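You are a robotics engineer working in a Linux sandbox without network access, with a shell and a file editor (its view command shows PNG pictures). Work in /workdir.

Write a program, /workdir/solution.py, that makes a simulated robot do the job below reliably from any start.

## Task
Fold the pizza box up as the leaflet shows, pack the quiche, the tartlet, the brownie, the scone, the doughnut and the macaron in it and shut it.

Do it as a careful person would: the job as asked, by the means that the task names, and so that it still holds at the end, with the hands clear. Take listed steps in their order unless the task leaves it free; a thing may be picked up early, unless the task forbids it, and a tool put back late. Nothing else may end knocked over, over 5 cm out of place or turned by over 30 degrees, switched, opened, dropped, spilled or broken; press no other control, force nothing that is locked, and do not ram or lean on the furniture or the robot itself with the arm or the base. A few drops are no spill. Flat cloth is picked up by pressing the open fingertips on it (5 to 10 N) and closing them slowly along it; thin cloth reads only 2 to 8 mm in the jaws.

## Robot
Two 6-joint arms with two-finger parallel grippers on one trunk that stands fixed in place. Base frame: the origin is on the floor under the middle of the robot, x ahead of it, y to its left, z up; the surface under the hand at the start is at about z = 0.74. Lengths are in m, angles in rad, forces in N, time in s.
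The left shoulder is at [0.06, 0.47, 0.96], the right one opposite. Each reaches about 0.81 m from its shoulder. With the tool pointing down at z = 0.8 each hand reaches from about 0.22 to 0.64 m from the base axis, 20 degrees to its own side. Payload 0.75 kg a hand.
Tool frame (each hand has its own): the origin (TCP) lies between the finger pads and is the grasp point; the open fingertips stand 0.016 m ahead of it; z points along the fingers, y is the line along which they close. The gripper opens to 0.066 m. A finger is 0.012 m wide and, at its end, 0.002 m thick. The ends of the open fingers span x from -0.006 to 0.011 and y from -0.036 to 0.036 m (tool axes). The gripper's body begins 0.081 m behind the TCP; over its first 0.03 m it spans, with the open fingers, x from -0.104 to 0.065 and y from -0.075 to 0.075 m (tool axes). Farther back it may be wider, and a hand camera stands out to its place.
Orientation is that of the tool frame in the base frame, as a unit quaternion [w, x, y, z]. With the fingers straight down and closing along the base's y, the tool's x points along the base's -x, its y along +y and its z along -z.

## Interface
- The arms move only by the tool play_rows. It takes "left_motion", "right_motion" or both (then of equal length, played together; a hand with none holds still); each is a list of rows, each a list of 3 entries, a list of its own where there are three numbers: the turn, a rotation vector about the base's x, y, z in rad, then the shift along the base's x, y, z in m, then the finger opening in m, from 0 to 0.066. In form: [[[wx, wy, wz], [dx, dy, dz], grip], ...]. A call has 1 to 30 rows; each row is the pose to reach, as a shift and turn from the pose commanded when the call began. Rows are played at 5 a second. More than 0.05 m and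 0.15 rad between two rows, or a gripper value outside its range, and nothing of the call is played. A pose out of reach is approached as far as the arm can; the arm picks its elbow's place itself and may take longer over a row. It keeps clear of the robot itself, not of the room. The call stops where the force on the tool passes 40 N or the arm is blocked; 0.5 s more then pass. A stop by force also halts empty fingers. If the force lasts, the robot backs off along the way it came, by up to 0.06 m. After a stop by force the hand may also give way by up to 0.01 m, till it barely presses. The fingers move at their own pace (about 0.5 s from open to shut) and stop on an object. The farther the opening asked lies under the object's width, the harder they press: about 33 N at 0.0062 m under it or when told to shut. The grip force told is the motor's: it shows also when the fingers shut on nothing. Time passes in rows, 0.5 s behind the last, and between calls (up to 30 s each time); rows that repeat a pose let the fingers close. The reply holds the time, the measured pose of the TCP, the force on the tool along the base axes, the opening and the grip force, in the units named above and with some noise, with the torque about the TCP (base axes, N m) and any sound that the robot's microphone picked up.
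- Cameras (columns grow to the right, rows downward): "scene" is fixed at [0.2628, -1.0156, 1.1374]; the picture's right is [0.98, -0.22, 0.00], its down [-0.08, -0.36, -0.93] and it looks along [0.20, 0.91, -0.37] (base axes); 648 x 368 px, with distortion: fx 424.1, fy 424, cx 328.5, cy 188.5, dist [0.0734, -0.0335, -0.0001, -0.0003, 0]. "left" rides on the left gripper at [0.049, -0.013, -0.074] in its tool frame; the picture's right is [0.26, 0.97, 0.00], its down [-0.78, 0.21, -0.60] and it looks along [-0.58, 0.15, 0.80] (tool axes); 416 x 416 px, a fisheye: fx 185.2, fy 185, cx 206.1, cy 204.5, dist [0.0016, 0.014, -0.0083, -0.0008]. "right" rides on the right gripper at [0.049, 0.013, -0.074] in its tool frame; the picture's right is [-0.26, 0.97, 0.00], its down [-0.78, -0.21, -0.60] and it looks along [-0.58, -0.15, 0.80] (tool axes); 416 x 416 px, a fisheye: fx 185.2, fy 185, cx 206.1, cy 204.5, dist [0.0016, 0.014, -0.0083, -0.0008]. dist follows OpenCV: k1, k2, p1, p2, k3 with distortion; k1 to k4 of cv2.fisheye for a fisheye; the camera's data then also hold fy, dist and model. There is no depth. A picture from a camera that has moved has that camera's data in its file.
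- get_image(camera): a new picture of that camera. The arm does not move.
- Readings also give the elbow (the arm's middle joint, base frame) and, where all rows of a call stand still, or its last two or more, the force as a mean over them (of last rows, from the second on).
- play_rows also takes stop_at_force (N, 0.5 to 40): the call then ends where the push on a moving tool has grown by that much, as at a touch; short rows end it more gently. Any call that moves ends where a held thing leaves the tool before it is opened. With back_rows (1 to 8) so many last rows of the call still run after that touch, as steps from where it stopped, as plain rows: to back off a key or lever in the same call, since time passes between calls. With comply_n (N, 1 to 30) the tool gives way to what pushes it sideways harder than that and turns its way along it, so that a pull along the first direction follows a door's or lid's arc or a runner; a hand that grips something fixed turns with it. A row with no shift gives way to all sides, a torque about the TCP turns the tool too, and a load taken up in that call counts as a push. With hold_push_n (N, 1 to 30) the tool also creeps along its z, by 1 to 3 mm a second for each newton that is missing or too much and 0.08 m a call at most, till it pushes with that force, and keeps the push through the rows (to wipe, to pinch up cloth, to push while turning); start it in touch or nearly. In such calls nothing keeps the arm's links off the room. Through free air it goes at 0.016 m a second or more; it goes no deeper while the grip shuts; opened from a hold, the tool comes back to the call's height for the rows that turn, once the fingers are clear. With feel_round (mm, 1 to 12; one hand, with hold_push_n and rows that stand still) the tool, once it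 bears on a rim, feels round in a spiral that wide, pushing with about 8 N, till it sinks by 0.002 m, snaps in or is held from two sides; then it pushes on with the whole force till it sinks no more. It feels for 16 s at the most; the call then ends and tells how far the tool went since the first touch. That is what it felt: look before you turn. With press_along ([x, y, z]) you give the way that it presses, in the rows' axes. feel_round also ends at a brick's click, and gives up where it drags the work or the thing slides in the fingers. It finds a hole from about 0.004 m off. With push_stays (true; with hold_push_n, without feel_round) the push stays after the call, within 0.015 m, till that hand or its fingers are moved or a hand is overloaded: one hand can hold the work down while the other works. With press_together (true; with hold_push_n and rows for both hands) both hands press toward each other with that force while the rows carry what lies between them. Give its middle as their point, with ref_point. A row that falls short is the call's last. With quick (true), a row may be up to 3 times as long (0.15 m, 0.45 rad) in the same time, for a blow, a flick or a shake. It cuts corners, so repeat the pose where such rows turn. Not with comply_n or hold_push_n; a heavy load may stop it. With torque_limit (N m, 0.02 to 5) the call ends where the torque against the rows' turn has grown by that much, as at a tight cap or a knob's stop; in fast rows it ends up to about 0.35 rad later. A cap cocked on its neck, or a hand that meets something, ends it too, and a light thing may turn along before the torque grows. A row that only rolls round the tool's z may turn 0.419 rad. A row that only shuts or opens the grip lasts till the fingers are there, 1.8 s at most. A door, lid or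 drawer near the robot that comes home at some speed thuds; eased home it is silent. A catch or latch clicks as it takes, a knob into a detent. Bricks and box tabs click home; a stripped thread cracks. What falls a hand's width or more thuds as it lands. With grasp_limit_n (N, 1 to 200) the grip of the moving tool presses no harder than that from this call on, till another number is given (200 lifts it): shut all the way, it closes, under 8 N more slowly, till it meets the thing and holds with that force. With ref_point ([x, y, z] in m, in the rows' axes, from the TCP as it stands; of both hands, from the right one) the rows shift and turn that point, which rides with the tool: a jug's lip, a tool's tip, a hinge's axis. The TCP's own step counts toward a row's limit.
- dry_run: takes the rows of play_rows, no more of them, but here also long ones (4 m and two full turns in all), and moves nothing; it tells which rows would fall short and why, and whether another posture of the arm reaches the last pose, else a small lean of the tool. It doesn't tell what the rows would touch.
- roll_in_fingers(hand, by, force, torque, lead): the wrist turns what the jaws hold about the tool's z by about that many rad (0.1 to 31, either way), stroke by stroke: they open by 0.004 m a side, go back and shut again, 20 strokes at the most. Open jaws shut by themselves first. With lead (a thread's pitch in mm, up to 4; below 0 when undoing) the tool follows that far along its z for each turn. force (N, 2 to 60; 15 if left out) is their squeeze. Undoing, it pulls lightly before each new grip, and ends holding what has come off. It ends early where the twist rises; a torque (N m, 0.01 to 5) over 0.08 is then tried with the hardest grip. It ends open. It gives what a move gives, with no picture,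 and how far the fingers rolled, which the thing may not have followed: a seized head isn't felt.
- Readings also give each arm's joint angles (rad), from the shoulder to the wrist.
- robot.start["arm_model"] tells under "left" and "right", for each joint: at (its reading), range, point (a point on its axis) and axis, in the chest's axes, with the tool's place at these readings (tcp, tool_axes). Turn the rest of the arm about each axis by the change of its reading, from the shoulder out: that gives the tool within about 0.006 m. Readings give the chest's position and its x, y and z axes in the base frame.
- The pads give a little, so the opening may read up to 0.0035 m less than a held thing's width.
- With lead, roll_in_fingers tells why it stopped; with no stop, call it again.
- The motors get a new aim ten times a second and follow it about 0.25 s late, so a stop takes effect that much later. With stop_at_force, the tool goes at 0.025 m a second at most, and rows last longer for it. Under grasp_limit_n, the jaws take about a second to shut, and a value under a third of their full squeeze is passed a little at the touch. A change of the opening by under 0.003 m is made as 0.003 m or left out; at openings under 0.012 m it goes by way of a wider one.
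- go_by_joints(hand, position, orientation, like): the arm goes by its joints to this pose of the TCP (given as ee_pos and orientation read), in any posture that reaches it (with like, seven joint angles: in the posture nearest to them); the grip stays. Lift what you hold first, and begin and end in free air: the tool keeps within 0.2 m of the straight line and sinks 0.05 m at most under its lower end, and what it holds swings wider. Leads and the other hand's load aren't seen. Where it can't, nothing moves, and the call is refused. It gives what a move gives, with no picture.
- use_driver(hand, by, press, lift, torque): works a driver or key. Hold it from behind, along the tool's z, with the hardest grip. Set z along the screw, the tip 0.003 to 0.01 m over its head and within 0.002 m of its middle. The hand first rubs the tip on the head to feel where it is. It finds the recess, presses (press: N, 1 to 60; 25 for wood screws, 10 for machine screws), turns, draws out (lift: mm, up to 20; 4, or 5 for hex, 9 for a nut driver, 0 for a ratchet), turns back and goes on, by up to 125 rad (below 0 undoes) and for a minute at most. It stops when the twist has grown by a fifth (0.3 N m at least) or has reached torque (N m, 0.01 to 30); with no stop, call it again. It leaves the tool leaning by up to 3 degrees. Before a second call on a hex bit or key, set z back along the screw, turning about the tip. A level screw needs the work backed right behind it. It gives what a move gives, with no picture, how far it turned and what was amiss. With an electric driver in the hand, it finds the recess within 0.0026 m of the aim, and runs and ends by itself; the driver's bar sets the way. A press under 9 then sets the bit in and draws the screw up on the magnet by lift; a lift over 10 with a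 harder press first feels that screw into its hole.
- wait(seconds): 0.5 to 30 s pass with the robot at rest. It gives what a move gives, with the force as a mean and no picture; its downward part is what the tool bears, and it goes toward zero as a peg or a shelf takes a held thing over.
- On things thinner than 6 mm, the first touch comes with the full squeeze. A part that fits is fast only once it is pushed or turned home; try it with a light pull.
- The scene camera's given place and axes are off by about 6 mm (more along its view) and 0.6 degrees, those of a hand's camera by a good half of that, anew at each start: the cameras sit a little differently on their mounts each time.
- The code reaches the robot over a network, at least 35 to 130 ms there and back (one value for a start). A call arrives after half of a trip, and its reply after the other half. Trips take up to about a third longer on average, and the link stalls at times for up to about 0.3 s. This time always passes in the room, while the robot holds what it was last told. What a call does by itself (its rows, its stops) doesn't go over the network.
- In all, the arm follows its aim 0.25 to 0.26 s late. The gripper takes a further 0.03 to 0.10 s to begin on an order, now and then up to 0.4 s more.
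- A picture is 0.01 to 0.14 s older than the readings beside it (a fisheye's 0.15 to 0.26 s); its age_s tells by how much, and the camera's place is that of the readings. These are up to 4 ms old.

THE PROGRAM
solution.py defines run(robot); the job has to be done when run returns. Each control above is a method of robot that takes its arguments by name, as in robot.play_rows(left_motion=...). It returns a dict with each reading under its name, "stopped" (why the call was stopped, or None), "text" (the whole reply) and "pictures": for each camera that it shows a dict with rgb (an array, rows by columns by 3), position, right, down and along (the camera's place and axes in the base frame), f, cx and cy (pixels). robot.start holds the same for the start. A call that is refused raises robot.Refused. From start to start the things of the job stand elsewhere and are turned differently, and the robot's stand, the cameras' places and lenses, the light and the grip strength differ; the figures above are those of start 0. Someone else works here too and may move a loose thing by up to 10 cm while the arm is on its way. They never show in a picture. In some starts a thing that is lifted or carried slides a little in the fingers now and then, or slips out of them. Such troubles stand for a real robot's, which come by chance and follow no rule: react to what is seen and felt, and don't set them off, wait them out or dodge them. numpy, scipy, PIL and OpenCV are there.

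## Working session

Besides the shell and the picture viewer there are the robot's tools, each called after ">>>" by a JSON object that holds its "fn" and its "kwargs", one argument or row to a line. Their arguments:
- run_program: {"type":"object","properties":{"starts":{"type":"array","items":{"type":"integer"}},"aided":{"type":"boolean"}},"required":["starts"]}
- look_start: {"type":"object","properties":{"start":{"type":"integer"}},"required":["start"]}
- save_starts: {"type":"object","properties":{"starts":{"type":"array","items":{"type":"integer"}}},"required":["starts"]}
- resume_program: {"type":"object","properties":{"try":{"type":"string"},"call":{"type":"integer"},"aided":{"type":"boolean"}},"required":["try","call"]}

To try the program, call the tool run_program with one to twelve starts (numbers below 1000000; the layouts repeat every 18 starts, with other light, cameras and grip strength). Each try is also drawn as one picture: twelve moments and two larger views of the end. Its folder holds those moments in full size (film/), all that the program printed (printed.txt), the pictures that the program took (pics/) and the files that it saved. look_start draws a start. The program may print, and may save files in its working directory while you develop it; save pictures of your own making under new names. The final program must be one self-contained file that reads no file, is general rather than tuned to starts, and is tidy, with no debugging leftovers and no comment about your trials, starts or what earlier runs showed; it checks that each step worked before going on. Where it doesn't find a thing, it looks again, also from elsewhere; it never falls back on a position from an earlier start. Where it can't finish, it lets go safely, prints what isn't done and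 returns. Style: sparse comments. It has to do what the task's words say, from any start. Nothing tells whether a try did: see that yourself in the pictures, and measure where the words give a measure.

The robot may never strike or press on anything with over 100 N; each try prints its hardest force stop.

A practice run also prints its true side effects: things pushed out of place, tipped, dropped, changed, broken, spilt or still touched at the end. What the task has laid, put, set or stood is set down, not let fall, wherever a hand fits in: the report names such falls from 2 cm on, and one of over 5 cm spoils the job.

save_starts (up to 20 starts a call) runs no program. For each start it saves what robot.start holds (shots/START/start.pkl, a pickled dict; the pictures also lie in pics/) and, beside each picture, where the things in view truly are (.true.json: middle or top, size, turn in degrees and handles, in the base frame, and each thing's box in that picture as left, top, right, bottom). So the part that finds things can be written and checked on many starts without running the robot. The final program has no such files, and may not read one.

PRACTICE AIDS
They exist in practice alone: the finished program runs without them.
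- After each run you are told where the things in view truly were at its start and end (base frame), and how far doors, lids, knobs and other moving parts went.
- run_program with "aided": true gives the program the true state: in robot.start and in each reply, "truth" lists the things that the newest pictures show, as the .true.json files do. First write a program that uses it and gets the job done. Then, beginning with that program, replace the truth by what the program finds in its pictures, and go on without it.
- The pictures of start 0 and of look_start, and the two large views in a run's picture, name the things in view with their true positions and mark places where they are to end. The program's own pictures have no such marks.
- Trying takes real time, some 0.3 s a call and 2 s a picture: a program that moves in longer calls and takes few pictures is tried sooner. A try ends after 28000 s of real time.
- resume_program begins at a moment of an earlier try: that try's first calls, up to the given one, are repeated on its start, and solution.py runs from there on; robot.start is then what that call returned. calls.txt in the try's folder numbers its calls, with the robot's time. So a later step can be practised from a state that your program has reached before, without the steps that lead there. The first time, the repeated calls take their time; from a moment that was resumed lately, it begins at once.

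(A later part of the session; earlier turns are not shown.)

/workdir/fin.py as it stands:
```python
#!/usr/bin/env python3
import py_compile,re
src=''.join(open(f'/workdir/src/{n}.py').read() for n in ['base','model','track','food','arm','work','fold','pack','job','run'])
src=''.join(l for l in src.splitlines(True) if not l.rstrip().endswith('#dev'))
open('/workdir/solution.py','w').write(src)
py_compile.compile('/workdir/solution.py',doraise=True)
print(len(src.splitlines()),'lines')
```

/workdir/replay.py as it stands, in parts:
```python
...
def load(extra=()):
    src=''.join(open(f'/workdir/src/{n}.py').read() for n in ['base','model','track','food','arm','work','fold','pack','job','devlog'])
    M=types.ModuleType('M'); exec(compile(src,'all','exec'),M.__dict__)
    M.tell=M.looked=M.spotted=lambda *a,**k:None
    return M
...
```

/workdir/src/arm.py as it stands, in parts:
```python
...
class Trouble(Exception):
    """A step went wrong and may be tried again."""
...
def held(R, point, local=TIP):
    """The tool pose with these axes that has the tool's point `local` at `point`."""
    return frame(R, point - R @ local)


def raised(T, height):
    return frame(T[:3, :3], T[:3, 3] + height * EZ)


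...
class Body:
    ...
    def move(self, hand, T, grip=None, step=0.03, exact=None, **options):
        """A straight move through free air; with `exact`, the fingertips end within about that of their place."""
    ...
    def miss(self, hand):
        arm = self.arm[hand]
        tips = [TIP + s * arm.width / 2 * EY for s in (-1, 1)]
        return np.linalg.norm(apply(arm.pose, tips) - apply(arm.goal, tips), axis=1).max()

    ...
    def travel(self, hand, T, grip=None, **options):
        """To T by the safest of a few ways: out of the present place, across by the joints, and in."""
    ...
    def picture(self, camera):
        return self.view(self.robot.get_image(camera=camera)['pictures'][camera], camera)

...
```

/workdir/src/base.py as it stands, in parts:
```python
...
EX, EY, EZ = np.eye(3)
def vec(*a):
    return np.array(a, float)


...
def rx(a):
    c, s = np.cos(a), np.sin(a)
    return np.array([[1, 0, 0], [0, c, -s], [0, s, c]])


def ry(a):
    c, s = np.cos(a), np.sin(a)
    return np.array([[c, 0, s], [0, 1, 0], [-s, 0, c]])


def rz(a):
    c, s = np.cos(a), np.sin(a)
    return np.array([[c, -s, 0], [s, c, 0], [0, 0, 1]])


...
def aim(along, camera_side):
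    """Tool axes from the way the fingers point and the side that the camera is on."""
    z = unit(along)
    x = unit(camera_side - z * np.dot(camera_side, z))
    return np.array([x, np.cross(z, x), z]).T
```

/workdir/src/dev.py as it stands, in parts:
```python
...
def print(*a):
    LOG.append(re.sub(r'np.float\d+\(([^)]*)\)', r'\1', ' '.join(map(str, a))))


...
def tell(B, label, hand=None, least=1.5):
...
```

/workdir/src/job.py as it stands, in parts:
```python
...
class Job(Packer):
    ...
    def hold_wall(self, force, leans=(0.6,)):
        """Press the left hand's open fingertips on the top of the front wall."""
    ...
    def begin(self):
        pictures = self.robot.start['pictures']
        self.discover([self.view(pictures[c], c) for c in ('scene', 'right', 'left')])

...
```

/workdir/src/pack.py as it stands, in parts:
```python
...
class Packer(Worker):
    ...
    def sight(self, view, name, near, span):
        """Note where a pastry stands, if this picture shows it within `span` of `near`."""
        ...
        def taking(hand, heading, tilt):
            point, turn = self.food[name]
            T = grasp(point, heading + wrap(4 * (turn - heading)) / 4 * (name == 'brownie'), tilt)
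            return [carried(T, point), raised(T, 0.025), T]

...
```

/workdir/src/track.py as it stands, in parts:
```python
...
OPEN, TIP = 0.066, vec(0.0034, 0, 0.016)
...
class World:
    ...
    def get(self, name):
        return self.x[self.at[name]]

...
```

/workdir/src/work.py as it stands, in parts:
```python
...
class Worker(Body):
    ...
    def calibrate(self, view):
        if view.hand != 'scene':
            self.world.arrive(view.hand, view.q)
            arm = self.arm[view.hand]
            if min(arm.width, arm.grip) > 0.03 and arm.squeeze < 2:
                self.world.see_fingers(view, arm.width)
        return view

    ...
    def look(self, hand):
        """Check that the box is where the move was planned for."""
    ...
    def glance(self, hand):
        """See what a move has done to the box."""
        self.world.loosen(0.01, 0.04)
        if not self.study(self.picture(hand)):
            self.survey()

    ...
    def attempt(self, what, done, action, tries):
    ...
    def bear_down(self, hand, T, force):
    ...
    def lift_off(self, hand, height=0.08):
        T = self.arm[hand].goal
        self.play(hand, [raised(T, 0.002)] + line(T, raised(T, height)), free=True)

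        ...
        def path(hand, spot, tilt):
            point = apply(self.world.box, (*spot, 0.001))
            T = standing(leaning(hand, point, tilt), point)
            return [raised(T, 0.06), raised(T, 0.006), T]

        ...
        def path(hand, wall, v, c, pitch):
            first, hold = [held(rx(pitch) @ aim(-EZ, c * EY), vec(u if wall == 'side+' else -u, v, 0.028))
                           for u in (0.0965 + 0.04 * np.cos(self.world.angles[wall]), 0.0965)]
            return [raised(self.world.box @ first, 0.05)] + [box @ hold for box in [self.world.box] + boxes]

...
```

```bash
cd /workdir && cat src/x9.py src/dev.py; cat > src/x11.py <<'E'


def main(B):
    B.world.locked = ()
    for force in (20, 28, 28):
        B.hold_wall(force, (0.3, 0.4, 0.5, 0.6))
        B.lift_off('left', 0.06)
        B.glance('left')
E
cat mk.py
```

```text
def job(robot):
    B = begin(robot, Job)
    steps = B.steps()
    last = 'side+' if robot.count < 100 else 'wing+'
    steps = steps[:[s[0] for s in steps].index('folding the ' + last) + 1]
    if robot.count > 100:
        steps = steps[-2:]
    print('LEFT', [s[0] for s in dropwhile(lambda step: B.attempt(*step), steps)])


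TRUE = {'side+': 'left side', 'side-': 'right side', 'front ear+': 'left front ear', 'front ear-': 'right front ear',
        'back ear+': 'left back ear', 'back ear-': 'right back ear', 'wing+': 'left lid wing', 'wing-': 'right lid wing',
        'front': 'front wall', 'top': 'wall top', 'inner': 'inner wall', 'back': 'back wall', 'lid': 'lid', 'flap': 'lid flap'}
SHORT = {k: k.replace('front ear', 'fe').replace('back ear', 'be').replace('side', 's').replace('wing', 'w') for k in TRUE}
SEEN, LOG = {}, []
import builtins as _bi


def print(*a):
    LOG.append(re.sub(r'np.float\d+\(([^)]*)\)', r'\1', ' '.join(map(str, a))))


def truth(reply):
    return {t['name']: t for t in reply.get('truth', [])}


def tell(B, label, hand=None, least=1.5):
    reply = B.robot.log[-1][2]
    t = truth(reply)
    s = f'{B.robot.count} {label}:'
    for k, n in TRUE.items():
        a = t.get('pizza box ' + n)
        if a and abs(a['now'] - SEEN.get(k, 0)) > least:
            s += f" {SHORT[k]}={a['now']:.0f}"
            SEEN[k] = a['now']
    if 'pizza box' in t:
        b = t['pizza box']
        p = vec(*np.multiply(b['centre'], 1e3), wrap(np.radians(b['yaw'] - 180)) * 57.3, b['tilt'])
        if np.abs(p - SEEN.get('box', 0)).max() > 2.5:
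            s += " box(%.0f,%.0f,%.0f,%.0f,t%.0f)" % tuple(p)
            SEEN['box'] = p
    for h in ([hand] if isinstance(hand, str) else hand or []):
        a = B.arm[h]
        p = (apply(a.pose, TIP) - apply(a.goal, TIP)) @ B.world.box[:3, :3] * 1e3
        s += f" {h[0]}({p[0]:.0f},{p[1]:.0f},{p[2]:.0f}) w{a.width*1e3:.0f} g{a.squeeze:.0f} F({a.force[0]:.0f},{a.force[1]:.0f},{a.force[2]:.0f})"
    s += ''.join(f' <{k}: {v}>' for k, v in reply.items() if 'hear' in k)
    print(s)


def looked(B, view, tried, settled):
    t, W = truth(B.robot.log[-1][2]), B.world
    s = f'look {view.hand[0]} ' + ' '.join(f'{a:.2f}/{n}' for a, n in tried) + (' LOST' if settled is None else '')
    if 'pizza box' in t:
        b = t['pizza box']
        s += ' e(%.0f,%.0f,%.0f)' % tuple((W.get('box') - [*b['centre'][:2], wrap(np.radians(b['yaw'] - 180))]) * [1e3, 1e3, 57.3])
    else:
        s += ' at(%.0f,%.0f,%.0f)' % tuple(W.get('box') * [1e3, 1e3, 57.3])
    for k, n in TRUE.items():
        a, est = t.get('pizza box ' + n), np.degrees(W.angles[k])
        if k in B.unsure or a and abs(a['now'] - est) > 5:
            s += f' [{SHORT[k]}~{est:.0f}' + (f' lead {W.leads.get(k, -1):.0f}' if k in B.unsure else '') + (' !' if a and abs(a['now'] - est) > 5 else '') + ']'
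    tell(B, s)


def begin(robot, cls):
    now = vec(*robot.start['left_ee_pos'], *robot.start['right_ee_pos'])
    B = thaw(cls, robot, RESUME[min(RESUME, key=lambda k: np.abs(now - k).sum())]) if RESUME else cls(robot)
    robot.B = B
    return B


def run(robot):
    import traceback, time
    np.set_printoptions(precision=4, suppress=True, linewidth=170)
    robot = Logged(robot)
    t0 = time.process_time()
    try:
        job(robot)
    except Exception:
        print(traceback.format_exc())
    finally:
        robot.save()
        open('log.txt', 'w').write('\n'.join(LOG) + '\n')
        _bi.print(f'{robot.count} calls, cpu {time.process_time() - t0:.0f}', *[k for k in LOG if not k[0].isdigit() and not k.startswith('  chose')][-4:], sep='\n')


def spotted(B, name, found):
    t = truth(B.robot.log[-1][2]).get(name)
    s = f'{B.robot.count} see {name} {found[0]:.2f} ({found[1][0]*1e3:.0f},{found[1][1]*1e3:.0f},{found[1][2]*1e3:.0f})'
    if t:
        s += ' e(%.0f,%.0f) z%.0f tilt%.0f' % (*((found[1] - t['centre'])[:2] * 1e3), t['centre'][2] * 1e3, t['tilt'])
        if name == 'brownie':
            s += ' turn e%.0f' % (np.degrees(wrap(4 * (found[2] - np.radians(t['yaw'])))) / 4)
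    print(s)
#!/usr/bin/env python3
import sys,glob,pickle,base64,py_compile
args=[a for a in sys.argv[1:] if '@' not in a]; res={}
for spec in [a for a in sys.argv[1:] if '@' in a]:
    run,call=spec.split('@'); call=int(call)
    d=[x for x in glob.glob(f'/workdir/runs/{run}*') if '_' not in run or x.endswith(run)][0]
    first,st=pickle.load(open(d+'/states.pkl','rb'))
    log=pickle.load(open(d+'/log.pkl','rb'))
    if log[call-first][0]=='play_rows' and call-1 in st:
        a,b=pickle.loads(st[call]),pickle.loads(st[call-1])
        for h in a['arm']:
            for k in ('way','wanted','goal','load','grip','extra'): a['arm'][h][k]=b['arm'][h][k]
        st[call]=pickle.dumps(a)
    r=[e[2] for e in log[:call-first+1] if 'left_ee_pos' in e[2]][-1]
    res[(*map(float,r['left_ee_pos']),*map(float,r['right_ee_pos']))]=base64.b64encode(pickle.dumps((call,st[call]))).decode(); print(d,call,[k for k in r if 'time' in k or 'clock' in k])
src=''.join(open(f'/workdir/src/{n}.py').read() for n in ['base','model','track','food','arm','work','fold','pack','job','devlog','dev']+args)
open('/workdir/solution.py','w').write(src+f'\n\nRESUME = {res!r}\n')
py_compile.compile('/workdir/solution.py',doraise=True)
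```

```bash
cd /workdir && cat > src/x11.py <<'E'


def job(robot):
    B = begin(robot, Job)
    B.world.locked = ()
    for force in (20, 28, 28):
        B.hold_wall(force, (0.3, 0.4, 0.5, 0.6))
        B.lift_off('left', 0.06)
        B.glance('left')
E
./mk.py x11 127_start110@397
```

```text
/workdir/runs/127_start110 397 ['clock']
```

>>> {"fn": "resume_program", "kwargs": {
  "try": "127_start110",
  "call": 397,
  "aided": true
}}

```text
start 110: the program ran to its end; ended at 620 s after 28 calls; force stops 0; side effects: none; picture: runs/128_start110/film.png
truly, at the start (base frame, m): pizza box middle [0.435, -0.269, 0.741], turned 176.0 degrees; quiche middle [0.49, 0.216, 0.759], turned -126.0 degrees; pizza box inside top [0.434, -0.27, 0.743], turned 176.0 degrees; tartlet middle [0.442, 0.15, 0.759], turned -126.0 degrees; brownie middle [0.557, 0.168, 0.76], turned -126.0 degrees; scone middle [0.509, 0.101, 0.763], turned -126.0 degrees; doughnut middle [0.623, 0.119, 0.761], turned -126.0 degrees; macaron middle [0.575, 0.053, 0.761], turned -126.0 degrees; pizza box right front ear middle [0.322, -0.133, 0.741], turned to -0.0 degrees (shut 90.0, open 0.0); pizza box front wall middle [0.443, -0.142, 0.741], turned to -0.0 degrees (shut 90.0, open 0.0); pizza box wall top middle [0.445, -0.114, 0.741], turned to -0.0 degrees (shut 90.0, open 0.0); pizza box right side middle [0.313, -0.26, 0.741], turned to 0.0 degrees (shut 90.0, open 0.0); pizza box inner wall middle [0.447, -0.086, 0.741], turned to 0.0 degrees (shut 90.0, open 0.0); pastry board middle [0.533, 0.134, 0.745], turned -126.0 degrees; pizza box left front ear middle [0.564, -0.15, 0.741], turned to -0.0 degrees (shut 90.0, open 0.0); pizza box right back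 ear middle [0.305, -0.386, 0.741], turned to 0.0 degrees (shut 90.0, open 0.0)
truly, at the end (base frame, m): pizza box middle [0.378, -0.132, 0.742], turned 170.0 degrees; quiche middle [0.49, 0.216, 0.759], turned -126.0 degrees; pizza box inside top [0.378, -0.134, 0.743], turned 170.0 degrees; tartlet middle [0.442, 0.15, 0.759], turned -126.0 degrees; brownie middle [0.557, 0.168, 0.76], turned -126.0 degrees; scone middle [0.509, 0.101, 0.763], turned -126.0 degrees; doughnut middle [0.623, 0.119, 0.761], turned -126.0 degrees; macaron middle [0.575, 0.053, 0.761], turned -126.0 degrees; pizza box wall top middle [0.396, -0.035, 0.792], turned to 79.9 degrees (shut 90.0, open 0.0); pizza box inner wall middle [0.395, -0.039, 0.768], turned to 99.2 degrees (shut 90.0, open 0.0); pizza box front wall middle [0.396, -0.032, 0.767], turned to 89.5 degrees (shut 90.0, open 0.0); pizza box right front ear middle [0.329, -0.023, 0.767], turned to 89.6 degrees (shut 90.0, open 0.0); pizza box left side middle [0.474, -0.149, 0.767], turned to 88.7 degrees (shut 90.0, open 0.0); pizza box right side middle [0.283, -0.115, 0.767], turned to 88.7 degrees (shut 90.0, open 0.0); pizza box left back ear middle [0.429, -0.242, 0.767], turned to 88.1 degrees (shut 90.0, open 0.0); pizza box right back ear middle [0.293, -0.218, 0.767], turned to 88.0 degrees (shut 90.0, open 0.0)
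truly, parts that move: pizza box right front ear turns from 90 (shut) to 0 (open) degrees: -0 at the start, -9.3 to 172 on the way, 89.6 at the end; pizza box front wall turns from 90 (shut) to 0 (open) degrees: -0 at the start, -0.1 to 91 on the way, 89.5 at the end; pizza box wall top turns from 90 (shut) to 0 (open) degrees: -0 at the start, -0.3 to 98.4 on the way, 79.9 at the end; pizza box right side turns from 90 (shut) to 0 (open) degrees: 0 at the start, 0 to 139.1 on the way, 88.7 at the end; pizza box inner wall turns from 90 (shut) to 0 (open) degrees: 0 at the start, 0 to 109.2 on the way, 99.2 at the end; pizza box left front ear turns from 90 (shut) to 0 (open) degrees: -0 at the start, -10 to 172 on the way, 89.7 at the end; pizza box right back ear turns from 90 (shut) to 0 (open) degrees: 0 at the start, -9.3 to 172 on the way, 88 at the end; pizza box left side turns from 90 (shut) to 0 (open) degrees: 0 at the start, 0 to 139.4 on the way, 88.7 at the end
425 calls, cpu 3
```

```bash
cd /workdir && cat runs/128_start110/log.txt | cut -c1-160; python3 - <<'E'
import pickle,glob
for d in ('127_start110','127_start116','127_start111'):
    log=pickle.load(open(f'runs/{d}/log.pkl','rb'))
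    last=None
    for k,e in enumerate(log):
        t={x['name']:x for x in e[2].get('truth',[])}
        if 'pizza box wall top' in t and 'pizza box inner wall' in t:
            s=(round(t['pizza box front wall']['now'],0) if 'pizza box front wall' in t else None,round(t['pizza box wall top']['now']),round(t['pizza box inner wall']['now']))
            if s!=last and s[1]>60: print(k,s,[v for kk,v in e[2].items() if 'hear' in kk],end='; ')
            last=s
    print()
E
```

```text
  chose left 0.6 cost 0.77 strain 0.17
402 look l 0.91/218 e(6,-2,-1) [top~90 !] [inner~90 !]: s+=89 s-=89 fe+=90 fe-=90 be+=88 front=90 top=80 inner=99 box(378,-131,742,-10,t0)
405 on wall: l(1,1,2) w66 g0 F(0,0,21)
407 look l 0.88/242 e(3,-2,-1) [top~90 !] [inner~90 !]:
  chose left 0.6 cost 0.75 strain 0.15
410 look l 0.88/228 e(5,-1,-1) [top~90 !] [inner~90 !]: be-=88
413 on wall: l(0,1,1) w66 g0 F(-1,1,27)
415 look l 0.88/242 e(3,-1,-2) [top~90 !] [inner~90 !]:
  chose left 0.6 cost 0.76 strain 0.16
418 look l 0.85/231 e(5,-0,-1) [top~89 !] [inner~90 !]:
423 on wall: l(1,0,2) w66 g0 F(0,-2,26)
425 look l 0.89/244 e(7,0,-1) [top~89 !] [inner~90 !]:
318 (90.0, 67, 12) []; 319 (89.0, 86, 12) []; 320 (87.0, 93, 10) []; 356 (90.0, 61, 4) []; 357 (90.0, 74, 5) []; 358 (90.0, 81, 6) []; 359 (90.0, 89, 8) []; 360 (90.0, 93, 9) []; 361 (90.0, 97, 15) []; 362 (90.0, 97, 23) []; 363 (90.0, 97, 42) []; 364 (90.0, 98, 42) []; 365 (90.0, 98, 56) []; 366 (89.0, 80, 86) []; 367 (90.0, 71, 109) []; 377 (90.0, 72, 109) []; 378 (90.0, 73, 107) []; 381 (90.0, 79, 101) []; 382 (90.0, 80, 100) []; 384 (90.0, 80, 99) []; 615 (None, 80, 99) []; 621 (90.0, 80, 99) []; 627 (None, 80, 99) []; 633 (90.0, 80, 99) []; 727 (90.0, 82, 99) []; 
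327 (89.0, 65, 12) []; 328 (85.0, 91, 12) []; 329 (85.0, 93, 12) []; 365 (75.0, 63, 2) []; 366 (82.0, 68, 2) []; 367 (86.0, 71, 4) []; 368 (88.0, 73, 4) []; 369 (90.0, 79, 6) []; 370 (90.0, 88, 6) []; 371 (90.0, 91, 9) []; 372 (90.0, 91, 10) []; 373 (90.0, 90, 14) []; 374 (91.0, 84, 29) []; 375 (90.0, 97, 61) []; 376 (90.0, 70, 110) []; 378 (90.0, 71, 109) []; 385 (90.0, 72, 109) []; 386 (90.0, 72, 108) []; 387 (90.0, 80, 100) ['click, click']; 388 (90.0, 81, 98) []; 389 (90.0, 87, 92) []; 390 (89.0, 88, 91) []; 458 (89.0, 88, 92) []; 588 (90.0, 88, 92) []; 589 (89.0, 88, 92) []; 610 (None, 88, 92) []; 616 (89.0, 88, 92) []; 622 (None, 88, 92) []; 628 (89.0, 88, 92) []; 707 (None, 88, 92) []; 708 (89.0, 88, 92) []; 
340 (85.0, 92, 12) []; 341 (85.0, 94, 11) []; 377 (78.0, 61, 2) []; 378 (87.0, 64, 2) []; 379 (90.0, 68, 4) []; 380 (91.0, 73, 5) []; 381 (91.0, 81, 7) []; 382 (91.0, 87, 7) []; 383 (91.0, 91, 9) []; 384 (90.0, 90, 11) []; 385 (90.0, 89, 16) []; 386 (91.0, 82, 32) []; 387 (90.0, 97, 62) []; 388 (90.0, 72, 98) []; 389 (90.0, 69, 111) []; 398 (90.0, 70, 110) []; 400 (90.0, 83, 97) ['click, click']; 401 (90.0, 84, 95) []; 402 (90.0, 90, 89) []; 403 (89.0, 90, 89) []; 593 (90.0, 90, 89) []; 594 (89.0, 90, 89) []; 599 (90.0, 90, 89) []; 600 (89.0, 90, 89) []; 629 (None, 90, 89) []; 647 (89.0, 90, 89) []; 705 (90.0, 90, 89) []; 709 (89.0, 90, 89) []; 716 (90.0, 90, 89) []; 719 (89.0, 90, 89) []; 
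```

```bash
cd /workdir && grep -h "on wall.* r(" runs/12[1467]_*/log.txt | grep -o "r([-0-9,]*)" | tr '\n' ' '; python3 - <<'E'
import sys
sys.path.insert(0,'/workdir'); from ed import sub
sub('job',"""        def path(hand, c, lean, pitch):
            R = rx(lean) @ ry(pitch) @ rz(-0.8) @ aim(-EZ, c * EY)
            return [self.world.box @ held(R, vec(0.077, 0.0945, z)) for z in (0.09, 0.064, 0.055)]
""","""        def path(hand, c, lean, pitch, v=0.0945):
            R = rx(lean) @ ry(pitch) @ rz(-0.8) @ aim(-EZ, c * EY)
            return [self.world.box @ held(R, vec(0.077, v, z)) for z in (0.09, 0.064, 0.055)]
""")
sub('job',"""        self.travel('right', path(*how)[0], 0.0)
        self.look('right')
        self.move('right', path(*how)[1], exact=0.0015)
        self.bear_down('right', path(*how)[2], 12)
        tell(self, 'on wall', 'right')  #dev
""","""        self.travel('right', path(*how)[0], 0.0)
        for v in (0.0945, 0.096):
            self.move('right', path(*how, v)[0])
            self.look('right')
            self.move('right', path(*how, v)[1], exact=0.0015)
            self.bear_down('right', path(*how, v)[2], 12)
            tell(self, 'on wall', 'right')  #dev
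            if self.miss('right') < 0.009:
                break
""")
sub('pack',"""        self.travel('left', taking(*how)[0], OPEN)
        point = self.food[name][0]
        seen = self.sight(self.calibrate(self.picture('left')), name, point, 0.0)
        if not seen or np.linalg.norm(self.food[name][0] - point) > 0.025:
            raise Trouble('it has moved')
        (above, _, T), point = taking(*how), self.food.pop(name)[0]
        self.move('left', above)
        self.move('left', T, step=0.015, exact=0.002)
""","""        self.travel('left', taking(*how)[0], OPEN)
        self.confirm(name, 0.025)
        self.move('left', taking(*how)[0])
        self.move('left', raised(taking(*how)[2], 0.042))
        self.confirm(name, 0.008)
        above, _, T = taking(*how)
        del self.food[name]
        self.move('left', T, step=0.015, exact=0.002)
""")
sub('pack',"""    def find_food(self, names):
""","""    def confirm(self, name, within):
        point = self.food[name][0]
        seen = self.sight(self.calibrate(self.picture('left')), name, point, 0.0)
        if not seen or np.linalg.norm(self.food[name][0] - point) > within:
            raise Trouble('it has moved')

    def find_food(self, names):
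""")
E
cat > src/x12.py <<'E'


def job(robot):
    B = begin(robot, Job)
    steps = [s for s in B.steps() if s[0].startswith(('packing', 'shutting'))]
    print('LEFT', [s[0] for s in dropwhile(lambda step: B.attempt(*step), steps)])
E
cat src/food.py; ./mk.py x12 127_start117@638 127_start121@610; grep -n "^63[5-9]\|^60[5-9]\|^61[01]" runs/127_start117/calls.txt runs/127_start121/calls.txt | cut -c1-100
```

```text
r(2,-2,-0) r(0,-0,0) r(-1,-1,-0) r(-0,-1,1) r(-0,-1,-1) r(1,-1,-0) r(-1,-1,-0) r(2,0,3) r(1,2,1) r(0,0,-1) r(-1,-1,-0) r(1,0,-0) r(-3,-9,-18) r(-1,-1,0) r(2,0,1) r(-1,-1,0) r(-4,-10,-17) r(0,0,1) r(-0,-0,-1) r(2,-2,-0) r(-0,-1,-1) r(1,0,2) r(1,0,-2) r(2,1,1) r(1,-1,3) r(0,-1,-0) r(1,0,-1) r(1,-0,-2) 

BOARD = np.array([(.08, -.125), (.08, .125), (-.08, .125), (-.08, -.125)])
BOARD_TOP = TABLE + 0.01
# Colours as (log red/green, log green/blue).
COLOURS = {'grey': (0, 0), 'wood': (.19, .28), 'yellow': (.25, .76), 'orange': (.45, .62), 'dark': (.39, .18),
           'pink': (.42, -.17), 'green': (-.22, .55)}
# Radius, height, the colours of the middle and those of the rim.
PASTRIES = {'quiche': (.025, .019, 'yellow', 'yellow orange'), 'tartlet': (.025, .019, 'dark pink', 'yellow orange'),
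            'brownie': (.023, .021, 'dark', 'dark'), 'scone': (.023, .026, 'orange', 'orange yellow'),
            'doughnut': (.026, .022, 'pink dark', 'pink'), 'macaron': (.022, .022, 'green', 'green')}


def find_board(world, views):
    """The board's pose, from the wood that is not the box."""
    clues = []
    for view in views:
        C, box = world.camera(view), np.zeros(GROUND.shape[:2], np.uint8)
        for shape in world.shadows(C[:3, 3], BOARD_TOP, world.get('box')[2]):
            cv2.fillConvexPoly(box, np.round((shape - GROUND[0, 0]) / CELL).astype(np.int32), 1)
        free = cv2.dilate(box, np.ones((5, 5))) == 0
        clues.append((brownness(view, C, BOARD_TOP) * free, lambda turn: [BOARD @ rz(turn)[:2, :2].T]))
    x, y, turn = match(clues, np.arange(0, np.pi, 0.04), (0.5, 0.25), 0.28)
    return frame(rz(turn), (x, y, BOARD_TOP))


def find_pastry(view, C, name, near, span, taken=()):
    """How sure, where and how turned a pastry is seen that stands within `span` of `near`, away from the places `taken`."""
    radius, height, middle, rim = PASTRIES[name]
    cell = 0.0015
    steps = np.arange(-span - 0.04, span + 0.04, cell)
    grid = np.stack(np.meshgrid(steps, steps), -1) + near[:2]
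    rgb, seen = lay(view, C, view.rgb, grid, near[2] + 0.88 * height)
    hue = -np.diff(np.log(rgb + 6), axis=2)
    nearest = np.argmin([np.linalg.norm((hue - c) * (1.4, 1), axis=2) for c in COLOURS.values()], 0)
    for point in taken:
        nearest[np.linalg.norm(grid - point[:2], axis=2) < 0.027] = 0
    x, y = np.meshgrid(*[np.arange(-27, 28) * cell] * 2)
    foot = (C[:2, 3] - near[:2]) * height / max(0.03, C[2, 3] - near[2])

    def share(names, kernel):
        where = np.isin(nearest, [list(COLOURS).index(n) for n in names.split()]) & seen
        met, shown = [cv2.filter2D(k.astype(np.float32), -1, kernel / kernel.sum(), borderType=cv2.BORDER_CONSTANT)
                      for k in (where, seen)]
        return met.clip(0) / shown.clip(0.7)

    def size(turn, down=0.0):
        a, b = np.tensordot(rz(-turn)[:2, :2], [x - down * foot[0], y - down * foot[1]], 1)
        return np.maximum(np.abs(a) / 0.023, np.abs(b) / 0.02) if name == 'brownie' else np.hypot(a, b) / radius

    def around(turn, low, high):
        return (np.min([size(turn, k) for k in (0, 0.3, 0.6, 0.9)], 0) > low) & (size(turn) < high)

    r, whole = np.hypot(x, y) / radius, middle + ' ' + rim
    score = np.sqrt((1.5 * share(middle, r < 0.55)).clip(0, 1) * share(rim, (r > 0.6) & (r < 0.95)))
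    score -= 0.7 * share(whole, around(0, 1.25, 1.6))
    k = np.unravel_index(score.argmax(), score.shape)
    best = (-np.inf,)
    for turn in np.arange(0, np.pi, 0.06) if name == 'brownie' else [0.0]:
        fits = cv2.GaussianBlur(share(whole, size(turn) < 1) - 0.5 * share(whole, around(turn, 1, 1.3)), (0, 0), 1.2)
        fits[np.linalg.norm(grid - grid[k], axis=2) > 0.012] = -1
        best = max(best, (fits.max(), *grid.reshape(-1, 2)[fits.argmax()], turn))
    return score[k], vec(*best[1:3], near[2]), best[3]
/workdir/runs/127_start117 638 ['clock']
/workdir/runs/127_start121 610 ['clock']
runs/127_start117/calls.txt:605:605 940.3 s play_rows
runs/127_start117/calls.txt:606:606 941.4 s play_rows
runs/127_start117/calls.txt:607:607 944.8 s play_rows
runs/127_start117/calls.txt:608:608 944.8 s get_image
runs/127_start117/calls.txt:609:609 947.0 s go_by_joints
runs/127_start117/calls.txt:610:610 947.9 s play_rows
runs/127_start117/calls.txt:611:611 947.9 s get_image
runs/127_start117/calls.txt:635:635 984.7 s go_by_joints
runs/127_start117/calls.txt:636:636 985.4 s play_rows
runs/127_start117/calls.txt:637:637 987.7 s go_by_joints
runs/127_start117/calls.txt:638:638 988.4 s play_rows
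runs/127_start117/calls.txt:639:639 988.5 s get_image
runs/127_start121/calls.txt:605:605 969.1 s play_rows
runs/127_start121/calls.txt:606:606 969.1 s get_image
runs/127_start121/calls.txt:607:607 971.4 s go_by_joints
runs/127_start121/calls.txt:608:608 972.2 s play_rows
runs/127_start121/calls.txt:609:609 974.4 s go_by_joints
runs/127_start121/calls.txt:610:610 975.2 s play_rows
runs/127_start121/calls.txt:611:611 975.2 s get_image
runs/127_start121/calls.txt:635:635 1015.5 s get_image
runs/127_start121/calls.txt:636:636 1018.2 s go_by_joints
runs/127_start121/calls.txt:637:637 1019.4 s play_rows
runs/127_start121/calls.txt:638:638 1019.5 s get_image
runs/127_start121/calls.txt:639:639 1020.5 s play_rows
```

>>> {"fn": "resume_program", "kwargs": {
  "try": "127_start117",
  "call": 638,
  "aided": true
}}

```text
start 117: the program ran to its end; ended at 1268 s after 190 calls; force stops 0; side effects: none; picture: runs/129_start117/film.png
truly, at the start (base frame, m): pizza box middle [0.45, -0.125, 0.741], turned -176.0 degrees; quiche middle [0.624, 0.323, 0.759], turned 153.0 degrees; pizza box inside top [0.45, -0.126, 0.743], turned -176.0 degrees; tartlet middle [0.551, 0.361, 0.759], turned 153.0 degrees; brownie middle [0.586, 0.25, 0.76], turned 153.0 degrees; scone middle [0.513, 0.288, 0.763], turned 153.0 degrees; doughnut middle [0.548, 0.177, 0.761], turned 153.0 degrees; macaron middle [0.476, 0.215, 0.761], turned 153.0 degrees; pizza box right front ear middle [0.319, -0.006, 0.741], turned to -0.0 degrees (shut 90.0, open 0.0); pizza box right side middle [0.328, -0.133, 0.741], turned to 0.0 degrees (shut 90.0, open 0.0); pizza box front wall middle [0.44, 0.002, 0.741], turned to -0.0 degrees (shut 90.0, open 0.0); pizza box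 wall top middle [0.438, 0.03, 0.741], turned to -0.0 degrees (shut 90.0, open 0.0); pizza box inner wall middle [0.436, 0.058, 0.741], turned to 0.0 degrees (shut 90.0, open 0.0); pizza box right back ear middle [0.338, -0.259, 0.741], turned to 0.0 degrees (shut 90.0, open 0.0); pizza box back wall middle [0.459, -0.251, 0.741], turned to -0.0 degrees (shut 90.0, open 0.0); pizza box left front ear middle [0.562, 0.011, 0.741], turned to -0.0 degrees (shut 90.0, open 0.0)
truly, at the end (base frame, m): pizza box middle [0.369, -0.044, 0.741], turned 176.0 degrees; pizza box wall top middle [0.375, 0.055, 0.792], turned to 89.1 degrees (shut 90.0, open 0.0); pizza box lid middle [0.368, -0.051, 0.788], turned to 94.4 degrees (shut 90.0, open 0.0); pizza box right back ear middle [0.293, -0.137, 0.767], turned to 89.5 degrees (shut 90.0, open 0.0); pizza box back wall middle [0.362, -0.146, 0.767], turned to 87.6 degrees (shut 90.0, open 0.0); pizza box right front ear middle [0.308, 0.059, 0.767], turned to 89.6 degrees (shut 90.0, open 0.0); pizza box right lid wing middle [0.277, -0.042, 0.768], turned to 91.5 degrees (shut 90.0, open 0.0); pizza box front wall middle [0.376, 0.058, 0.767], turned to 89.4 degrees (shut 90.0, open 0.0); pizza box inner wall middle [0.375, 0.051, 0.767], turned to 90.1 degrees (shut 90.0, open 0.0); pizza box right side middle [0.272, -0.037, 0.767], turned to 89.6 degrees (shut 90.0, open 0.0); pizza box lid flap middle [0.375, 0.046, 0.764], turned to 85.4 degrees (shut 90.0, open 0.0); pizza box left side middle [0.465, -0.05, 0.767], turned to 89.6 degrees (shut 90.0, open 0.0); pastry board middle [0.55, 0.269, 0.745], turned 153.0 degrees
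truly, parts that move: pizza box right front ear turns from 90 (shut) to 0 (open) degrees: -0 at the start, -8.2 to 172 on the way, 89.6 at the end; pizza box right side turns from 90 (shut) to 0 (open) degrees: 0 at the start, 0 to 138.5 on the way, 89.6 at the end; pizza box front wall turns from 90 (shut) to 0 (open) degrees: -0 at the start, -0 to 91.2 on the way, 89.4 at the end; pizza box wall top turns from 90 (shut) to 0 (open) degrees: -0 at the start, -0.2 to 98.5 on the way, 89.1 at the end; pizza box inner wall turns from 90 (shut) to 0 (open) degrees: 0 at the start, 0 to 109.8 on the way, 90.1 at the end; pizza box right back ear turns from 90 (shut) to 0 (open) degrees: 0 at the start, -8.1 to 172 on the way, 89.5 at the end; pizza box back wall turns from 90 (shut) to 0 (open) degrees: -0 at the start, -2.9 to 90.5 on the way, 87.6 at the end; pizza box left front ear turns from 90 (shut) to 0 (open) degrees: -0 at the start, -6.8 to 172 on the way, 89.6 at the end
828 calls, cpu 32
packing the tartlet: it has moved
  lid edges 90 91
  shapes (204, 92.0, 90.0, 87.0) (133, 26.0, 4.0, 62.0)
LEFT []
```

```bash
cd /workdir; grep -v "chose\|look" runs/129_start117/log.txt | sed -n 1,75p | cut -c1-120
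```

```text
641 see quiche 0.99 (618,330,750) e(-6,7) z759 tilt0
641 see tartlet 0.93 (546,367,750) e(-5,6) z759 tilt0
641 see brownie 0.97 (582,258,750) e(-4,8) z760 tilt0 turn e-2
641 see scone 1.00 (509,295,750) e(-4,7) z763 tilt0
641 see doughnut 1.00 (542,187,750) e(-6,10) z761 tilt0
641 see macaron 1.00 (471,223,750) e(-5,8) z761 tilt0
641 == packing the quiche: fe+=90 be-=89 w+=93 w-=92 back=14 flap=58 box(365,-58,741,-2,t0)
644 see quiche 0.99 (613,337,750) e(3,18) z759 tilt0
647 see quiche 0.94 (583,330,750) e(-11,16) z759 tilt0
packing the quiche: it has moved
650 == packing the quiche:
653 see quiche 0.99 (585,327,750) e(-9,13) z759 tilt0
656 see quiche 0.97 (582,329,750) e(-12,15) z759 tilt0
659 gripped: be+=88 l(1,-1,-0) w48 g4 F(-0,-0,-0)
663 set: l(1,1,0) w48 g4 F(-2,4,2)
665 see quiche 0.98 (401,-126,743) e(2,7) z752 tilt0
665 == packing the quiche:
668 see quiche 1.00 (402,-130,743) e(3,3) z752 tilt0
671 see quiche 0.96 (397,-120,743) e(-2,13) z752 tilt0
packing the quiche: it has moved
676 == packing the tartlet:
679 see tartlet 0.92 (543,373,750) e(-8,12) z759 tilt0
682 see tartlet 0.89 (536,375,750) e(-15,14) z759 tilt0
684 gripped: l(-3,1,-2) w46 g2 F(1,-0,0)
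688 set: be-=84 l(1,1,1) w46 g3 F(-2,4,1)
690 see tartlet 0.87 (323,-128,743) e(-2,6) z752 tilt0
690 == packing the tartlet:
693 see tartlet 0.90 (321,-128,743) e(-4,6) z752 tilt0
696 see tartlet 0.81 (322,-118,743) e(-3,16) z752 tilt0
packing the tartlet: it has moved
701 == packing the brownie:
704 see brownie 0.95 (580,259,750) e(-6,9) z760 tilt0 turn e2
707 see brownie 0.90 (574,263,750) e(-12,13) z760 tilt0 turn e5
709 gripped: l(2,-0,0) w36 g4 F(-2,1,1)
713 set: l(2,-2,1) w35 g3 F(-1,3,1)
715 see brownie 0.96 (400,-73,743) e(-0,8) z753 tilt0 turn e-0
715 == packing the brownie:
718 see brownie 0.96 (398,-70,743) e(-2,11) z753 tilt0 turn e-0
721 see brownie 0.95 (400,-71,743) e(0,10) z753 tilt0 turn e-0
725 gripped: l(0,-0,2) w37 g2 F(0,-1,-1)
729 set: l(1,-2,6) w34 g4 F(-4,5,4)
731 see brownie 0.94 (402,-63,743) e(-4,3) z753 tilt0 turn e1
731 == packing the scone:
734 see scone 0.99 (508,296,750) e(-5,8) z763 tilt0
737 see scone 0.95 (506,299,750) e(-7,11) z763 tilt0
740 gripped: l(1,-1,-0) w41 g7 F(-2,0,1)
744 set: l(1,-0,-0) w40 g3 F(-2,3,0)
746 see scone 0.98 (327,-61,743) e(-5,6) z756 tilt0
746 == packing the doughnut:
749 see doughnut 0.97 (540,185,750) e(-8,8) z761 tilt0
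752 see doughnut 0.84 (535,189,750) e(-13,12) z761 tilt0
755 gripped: l(-0,-1,0) w44 g2 F(-3,1,1)
759 set: l(-0,-1,-0) w44 g2 F(-2,3,1)
761 see doughnut 0.91 (396,-17,743) e(-6,11) z754 tilt0
761 == packing the macaron:
764 see macaron 1.00 (469,221,750) e(-7,6) z761 tilt0
767 see macaron 0.98 (469,224,750) e(-7,9) z761 tilt0
771 gripped: l(2,-1,0) w43 g3 F(-0,0,1)
775 set: l(1,-0,2) w43 g3 F(0,1,5)
777 see macaron 1.00 (325,-2,743) e(-4,8) z754 tilt0
777 == shutting the lid:
783 on wall: l(-1,0,-1) w66 g0 F(1,0,14)
788 lid 17 11: lid=4 r(2,-2,1) w0 g22 F(2,-2,-2)
789 lid 57 11: lid=12 r(2,-1,2) w0 g22 F(-1,-1,-2)
790 lid 63 11: back=64 r(1,-1,-1) w0 g22 F(-3,-4,2)
791 lid 72 11: back=74 lid=4 r(2,-2,-1) w0 g22 F(-1,-4,1)
792 lid 89 11: be-=90 back=90 r(2,-3,0) w0 g22 F(-2,-6,2)
793 lid 90 20: be+=90 lid=20 r(1,1,2) w66 g0 F(-2,-4,-1)
794 lid 90 53: lid=48 r(1,-4,-0) w66 g0 F(-3,-9,3)
796 lid 90 65: lid=60 box(366,-47,741,-3,t0) r(-1,3,2) w66 g0 F(-2,-1,4)
  lid edges 90 91
802 on lid: lid=71 l(1,0,-0) w53 g0 F(3,-3,-1) r(-1,3,0) w66 g0 F(-1,-1,1)
803 step (w46): back=88 lid=74 flap=66 l(-0,-0,-1) w45 g1 F(3,-2,0)
804 step (w41): flap=84 l(-1,-1,-0) w40 g1 F(3,-1,0)
805 step (w35): flap=102 l(-1,-2,1) w33 g1 F(2,-0,0)
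```

```bash
cd /workdir && python3 - <<'E'
import sys
sys.path.insert(0,'/workdir'); from ed import sub
sub('pack',"""        self.confirm(name, 0.025)
        self.move('left', taking(*how)[0])
        self.move('left', raised(taking(*how)[2], 0.042))
        self.confirm(name, 0.008)
        above, _, T = taking(*how)
        del self.food[name]
""","""        for within in (0.025, 0.006):
            point = self.food[name][0]
            seen = self.sight(self.calibrate(self.picture('left')), name, point, 0.0)
            if not seen or np.linalg.norm(self.food[name][0] - point) > within:
                raise Trouble('it has moved')
            above, _, T = taking(*how)
            self.move('left', above)
        del self.food[name]
""")
sub('pack',"""    def confirm(self, name, within):
        point = self.food[name][0]
        seen = self.sight(self.calibrate(self.picture('left')), name, point, 0.0)
        if not seen or np.linalg.norm(self.food[name][0] - point) > within:
            raise Trouble('it has moved')

""","")
E
./fin.py; python3 chk2.py; wc solution.py; awk 'length>130' solution.py | wc -l
```

```text
2199 lines
unused arg path hand 1361
unused arg setting hand 1720
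unused arg taking hand 1724
unused arg at hand 1820
unused arg path hand 1856
unused arg path hand 1914
unused arg path hand 1959
unused arg at hand 2028
unused arg at hand 2055
unused arg path hand 2085
unused arg odds flap 2156
[]
  2199  13683 107334 solution.py
0
```

>>> {"fn": "run_program", "kwargs": {
  "starts": [122,123,124,125,126,127,128,129,130,131,132,133]
}}

```text
start 122: the program ran to its end; ended at 1365 s after 826 calls; force stops 0; side effects: none; picture: runs/130_start122/film.png
truly, at the start (base frame, m): pizza box middle [0.448, -0.256, 0.741], turned 166.0 degrees; quiche middle [0.541, 0.11, 0.759], turned 98.0 degrees; pizza box inside top [0.448, -0.258, 0.743], turned 166.0 degrees; tartlet middle [0.529, 0.192, 0.759], turned 98.0 degrees; brownie middle [0.459, 0.099, 0.76], turned 98.0 degrees; scone middle [0.448, 0.18, 0.763], turned 98.0 degrees; doughnut middle [0.378, 0.087, 0.761], turned 98.0 degrees; macaron middle [0.367, 0.168, 0.761], turned 98.0 degrees; pizza box right front ear middle [0.36, -0.103, 0.741], turned to -0.0 degrees (shut 90.0, open 0.0); pizza box right side middle [0.33, -0.227, 0.741], turned to 0.0 degrees (shut 90.0, open 0.0); pizza box front wall middle [0.478, -0.133, 0.741], turned to -0.0 degrees (shut 90.0, open 0.0); pizza box wall top middle [0.485, -0.106, 0.741], turned to -0.0 degrees (shut 90.0, open 0.0); pizza box inner wall middle [0.492, -0.078, 0.741], turned to 0.0 degrees (shut 90.0, open 0.0); pizza box right back ear middle [0.3, -0.35, 0.741], turned to 0.0 degrees (shut 90.0, open 0.0); pizza box left front ear middle [0.596, -0.161, 0.741], turned to -0.0 degrees (shut 90.0, open 0.0); pizza box back wall middle [0.418, -0.379, 0.741], turned to -0.0 degrees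 (shut 90.0, open 0.0)
truly, at the end (base frame, m): pizza box middle [0.369, -0.072, 0.741], turned 179.0 degrees; pizza box inside top [0.369, -0.073, 0.743], turned 179.0 degrees; pizza box right back ear middle [0.298, -0.169, 0.767], turned to 89.5 degrees (shut 90.0, open 0.0); pizza box back wall middle [0.367, -0.174, 0.767], turned to 87.6 degrees (shut 90.0, open 0.0); pizza box lid middle [0.369, -0.079, 0.788], turned to 94.3 degrees (shut 90.0, open 0.0); pizza box right lid wing middle [0.278, -0.074, 0.768], turned to 93.1 degrees (shut 90.0, open 0.0); pizza box right side middle [0.272, -0.07, 0.767], turned to 89.6 degrees (shut 90.0, open 0.0); pastry board middle [0.454, 0.139, 0.745], turned 98.0 degrees; pizza box wall top middle [0.371, 0.027, 0.792], turned to 88.9 degrees (shut 90.0, open 0.0); pizza box front wall middle [0.371, 0.03, 0.767], turned to 89.4 degrees (shut 90.0, open 0.0); pizza box left side middle [0.465, -0.073, 0.767], turned to 89.6 degrees (shut 90.0, open 0.0); pizza box inner wall middle [0.37, 0.023, 0.767], turned to 90.3 degrees (shut 90.0, open 0.0)
truly, parts that move: pizza box right front ear turns from 90 (shut) to 0 (open) degrees: -0 at the start, -8.9 to 170.4 on the way, 89.6 at the end; pizza box right side turns from 90 (shut) to 0 (open) degrees: 0 at the start, 0 to 138.9 on the way, 89.6 at the end; pizza box front wall turns from 90 (shut) to 0 (open) degrees: -0 at the start, -0 to 90.8 on the way, 89.4 at the end; pizza box wall top turns from 90 (shut) to 0 (open) degrees: -0 at the start, -0.3 to 98.3 on the way, 88.9 at the end; pizza box inner wall turns from 90 (shut) to 0 (open) degrees: 0 at the start, 0 to 110.2 on the way, 90.3 at the end; pizza box right back ear turns from 90 (shut) to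 0 (open) degrees: 0 at the start, -8.8 to 170.4 on the way, 89.5 at the end; pizza box left front ear turns from 90 (shut) to 0 (open) degrees: -0 at the start, -10.3 to 172 on the way, 89.6 at the end; pizza box back wall turns from 90 (shut) to 0 (open) degrees: -0 at the start, -0.8 to 90.5 on the way, 87.6 at the end
The box is folded, packed and shut.

start 123: the program ran to its end; ended at 1227 s after 740 calls; force stops 0; side effects: none; picture: runs/130_start123/film.png
truly, at the start (base frame, m): pizza box middle [0.385, -0.156, 0.741], turned -178.0 degrees; quiche middle [0.52, 0.246, 0.759], turned 143.0 degrees; pizza box inside top [0.385, -0.158, 0.743], turned -178.0 degrees; tartlet middle [0.454, 0.295, 0.759], turned 143.0 degrees; brownie middle [0.471, 0.18, 0.76], turned 143.0 degrees; scone middle [0.405, 0.229, 0.763], turned 143.0 degrees; doughnut middle [0.422, 0.114, 0.761], turned 143.0 degrees; macaron middle [0.356, 0.163, 0.761], turned 143.0 degrees; pizza box front wall middle [0.381, -0.03, 0.741], turned to -0.0 degrees (shut 90.0, open 0.0); pizza box wall top middle [0.38, -0.001, 0.741], turned to -0.0 degrees (shut 90.0, open 0.0); pizza box right front ear middle [0.26, -0.032, 0.741], turned to -0.0 degrees (shut 90.0, open 0.0); pizza box inner wall middle [0.379, 0.027, 0.741], turned to 0.0 degrees (shut 90.0, open 0.0); pizza box right side middle [0.263, -0.16, 0.741], turned to 0.0 degrees (shut 90.0, open 0.0); pizza box left front ear middle [0.503, -0.025, 0.741], turned to -0.0 degrees (shut 90.0, open 0.0); pizza box left side middle [0.506, -0.153, 0.741], turned to 0.0 degrees (shut 90.0, open 0.0); pastry board middle [0.438, 0.204, 0.745], turned 143.0 degrees
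truly, at the end (base frame, m): pizza box middle [0.365, -0.059, 0.741], turned 179.0 degrees; pizza box inside top [0.365, -0.061, 0.743], turned 179.0 degrees; pizza box back wall middle [0.364, -0.162, 0.767], turned to 87.6 degrees (shut 90.0, open 0.0); pastry board middle [0.438, 0.204, 0.745], turned 143.0 degrees; pizza box lid middle [0.365, -0.066, 0.788], turned to 94.4 degrees (shut 90.0, open 0.0); pizza box right lid wing middle [0.273, -0.063, 0.768], turned to 89.7 degrees (shut 90.0, open 0.0); pizza box right side middle [0.268, -0.058, 0.767], turned to 89.6 degrees (shut 90.0, open 0.0); pizza box wall top middle [0.366, 0.039, 0.791], turned to 90.8 degrees (shut 90.0, open 0.0); pizza box front wall middle [0.366, 0.043, 0.767], turned to 89.4 degrees (shut 90.0, open 0.0); pizza box inner wall middle [0.366, 0.036, 0.767], turned to 88.4 degrees (shut 90.0, open 0.0); pizza box lid flap middle [0.366, 0.031, 0.764], turned to 85.4 degrees (shut 90.0, open 0.0); pizza box left lid wing middle [0.457, -0.064, 0.768], turned to 89.8 degrees (shut 90.0, open 0.0); pizza box left side middle [0.461, -0.06, 0.767], turned to 89.6 degrees (shut 90.0, open 0.0)
truly, parts that move: pizza box front wall turns from 90 (shut) to 0 (open) degrees: -0 at the start, -0 to 91.2 on the way, 89.4 at the end; pizza box wall top turns from 90 (shut) to 0 (open) degrees: -0 at the start, -0.3 to 93.3 on the way, 90.8 at the end; pizza box right front ear turns from 90 (shut) to 0 (open) degrees: -0 at the start, -7.3 to 172 on the way, 89.6 at the end; pizza box inner wall turns from 90 (shut) to 0 (open) degrees: 0 at the start, 0 to 110.6 on the way, 88.4 at the end; pizza box right side turns from 90 (shut) to 0 (open) degrees: 0 at the start, 0 to 138.1 on the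 way, 89.6 at the end; pizza box left front ear turns from 90 (shut) to 0 (open) degrees: -0 at the start, -9.4 to 172 on the way, 89.6 at the end; pizza box left side turns from 90 (shut) to 0 (open) degrees: 0 at the start, 0 to 139.1 on the way, 89.6 at the end; pizza box back wall turns from 90 (shut) to 0 (open) degrees: -0 at the start, -1.8 to 90.5 on the way, 87.6 at the end
The box is folded, packed and shut.

start 124: the program ran to its end; ended at 1314 s after 795 calls; force stops 1, the hardest at 41 N; side effects: none; picture: runs/130_start124/film.png
truly, at the start (base frame, m): pizza box middle [0.301, -0.146, 0.741], turned 173.0 degrees; quiche middle [0.577, 0.133, 0.759], turned 32.0 degrees; pizza box inside top [0.301, -0.148, 0.743], turned 173.0 degrees; tartlet middle [0.647, 0.177, 0.759], turned 32.0 degrees; brownie middle [0.533, 0.202, 0.76], turned 32.0 degrees; scone middle [0.603, 0.246, 0.763], turned 32.0 degrees; doughnut middle [0.49, 0.271, 0.761], turned 32.0 degrees; macaron middle [0.559, 0.315, 0.761], turned 32.0 degrees; pastry board middle [0.568, 0.224, 0.745], turned 32.0 degrees; pizza box front wall middle [0.317, -0.02, 0.741], turned to -0.0 degrees (shut 90.0, open 0.0); pizza box wall top middle [0.321, 0.008, 0.741], turned to -0.0 degrees (shut 90.0, open 0.0); pizza box right front ear middle [0.197, -0.004, 0.741], turned to -0.0 degrees (shut 90.0, open 0.0); pizza box right side middle [0.18, -0.131, 0.741], turned to 0.0 degrees (shut 90.0, open 0.0); pizza box inner wall middle [0.324, 0.035, 0.741], turned to 0.0 degrees (shut 90.0, open 0.0); pizza box left front ear middle [0.438, -0.035, 0.741], turned to -0.0 degrees (shut 90.0, open 0.0); pizza box left side middle [0.422, -0.162, 0.741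], turned to 0.0 degrees (shut 90.0, open 0.0)
truly, at the end (base frame, m): pizza box middle [0.364, -0.045, 0.741], turned 179.0 degrees; pizza box inside top [0.364, -0.047, 0.743], turned 179.0 degrees; pizza box back wall middle [0.362, -0.147, 0.767], turned to 87.6 degrees (shut 90.0, open 0.0); pizza box wall top middle [0.367, 0.054, 0.791], turned to 91.1 degrees (shut 90.0, open 0.0); pizza box lid middle [0.364, -0.052, 0.788], turned to 94.4 degrees (shut 90.0, open 0.0); pizza box right lid wing middle [0.273, -0.047, 0.768], turned to 93.5 degrees (shut 90.0, open 0.0); pizza box front wall middle [0.367, 0.057, 0.767], turned to 89.4 degrees (shut 90.0, open 0.0); pizza box right side middle [0.267, -0.042, 0.767], turned to 89.6 degrees (shut 90.0, open 0.0); pizza box inner wall middle [0.366, 0.05, 0.767], turned to 88.1 degrees (shut 90.0, open 0.0); pizza box lid flap middle [0.366, 0.045, 0.764], turned to 85.4 degrees (shut 90.0, open 0.0); pastry board middle [0.568, 0.224, 0.745], turned 32.0 degrees; pizza box left side middle [0.461, -0.047, 0.767], turned to 89.6 degrees (shut 90.0, open 0.0)
truly, parts that move: pizza box front wall turns from 90 (shut) to 0 (open) degrees: -0 at the start, -0.1 to 91.2 on the way, 89.4 at the end; pizza box wall top turns from 90 (shut) to 0 (open) degrees: -0 at the start, -0.2 to 97.7 on the way, 91.1 at the end; pizza box right front ear turns from 90 (shut) to 0 (open) degrees: -0 at the start, -4.7 to 172 on the way, 89.6 at the end; pizza box right side turns from 90 (shut) to 0 (open) degrees: 0 at the start, 0 to 136.8 on the way, 89.6 at the end; pizza box inner wall turns from 90 (shut) to 0 (open) degrees: 0 at the start, 0 to 110 on the way, 88.1 at the end; pizza box left front ear turns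 from 90 (shut) to 0 (open) degrees: -0 at the start, -7.5 to 172 on the way, 89.6 at the end; pizza box left side turns from 90 (shut) to 0 (open) degrees: 0 at the start, 0 to 138.2 on the way, 89.6 at the end; pizza box back wall turns from 90 (shut) to 0 (open) degrees: -0 at the start, -3.4 to 90.5 on the way, 87.6 at the end
folding the back ear-: stopped in row 8 (right hand): the force on the tool passed its limit at 41 N (the readings are from after the stop); the commanded pose is now the measured one
The box is folded, packed and shut.

start 125: the program ran to its end; ended at 1386 s after 910 calls; force stops 0; side effects: none; picture: runs/130_start125/film.png
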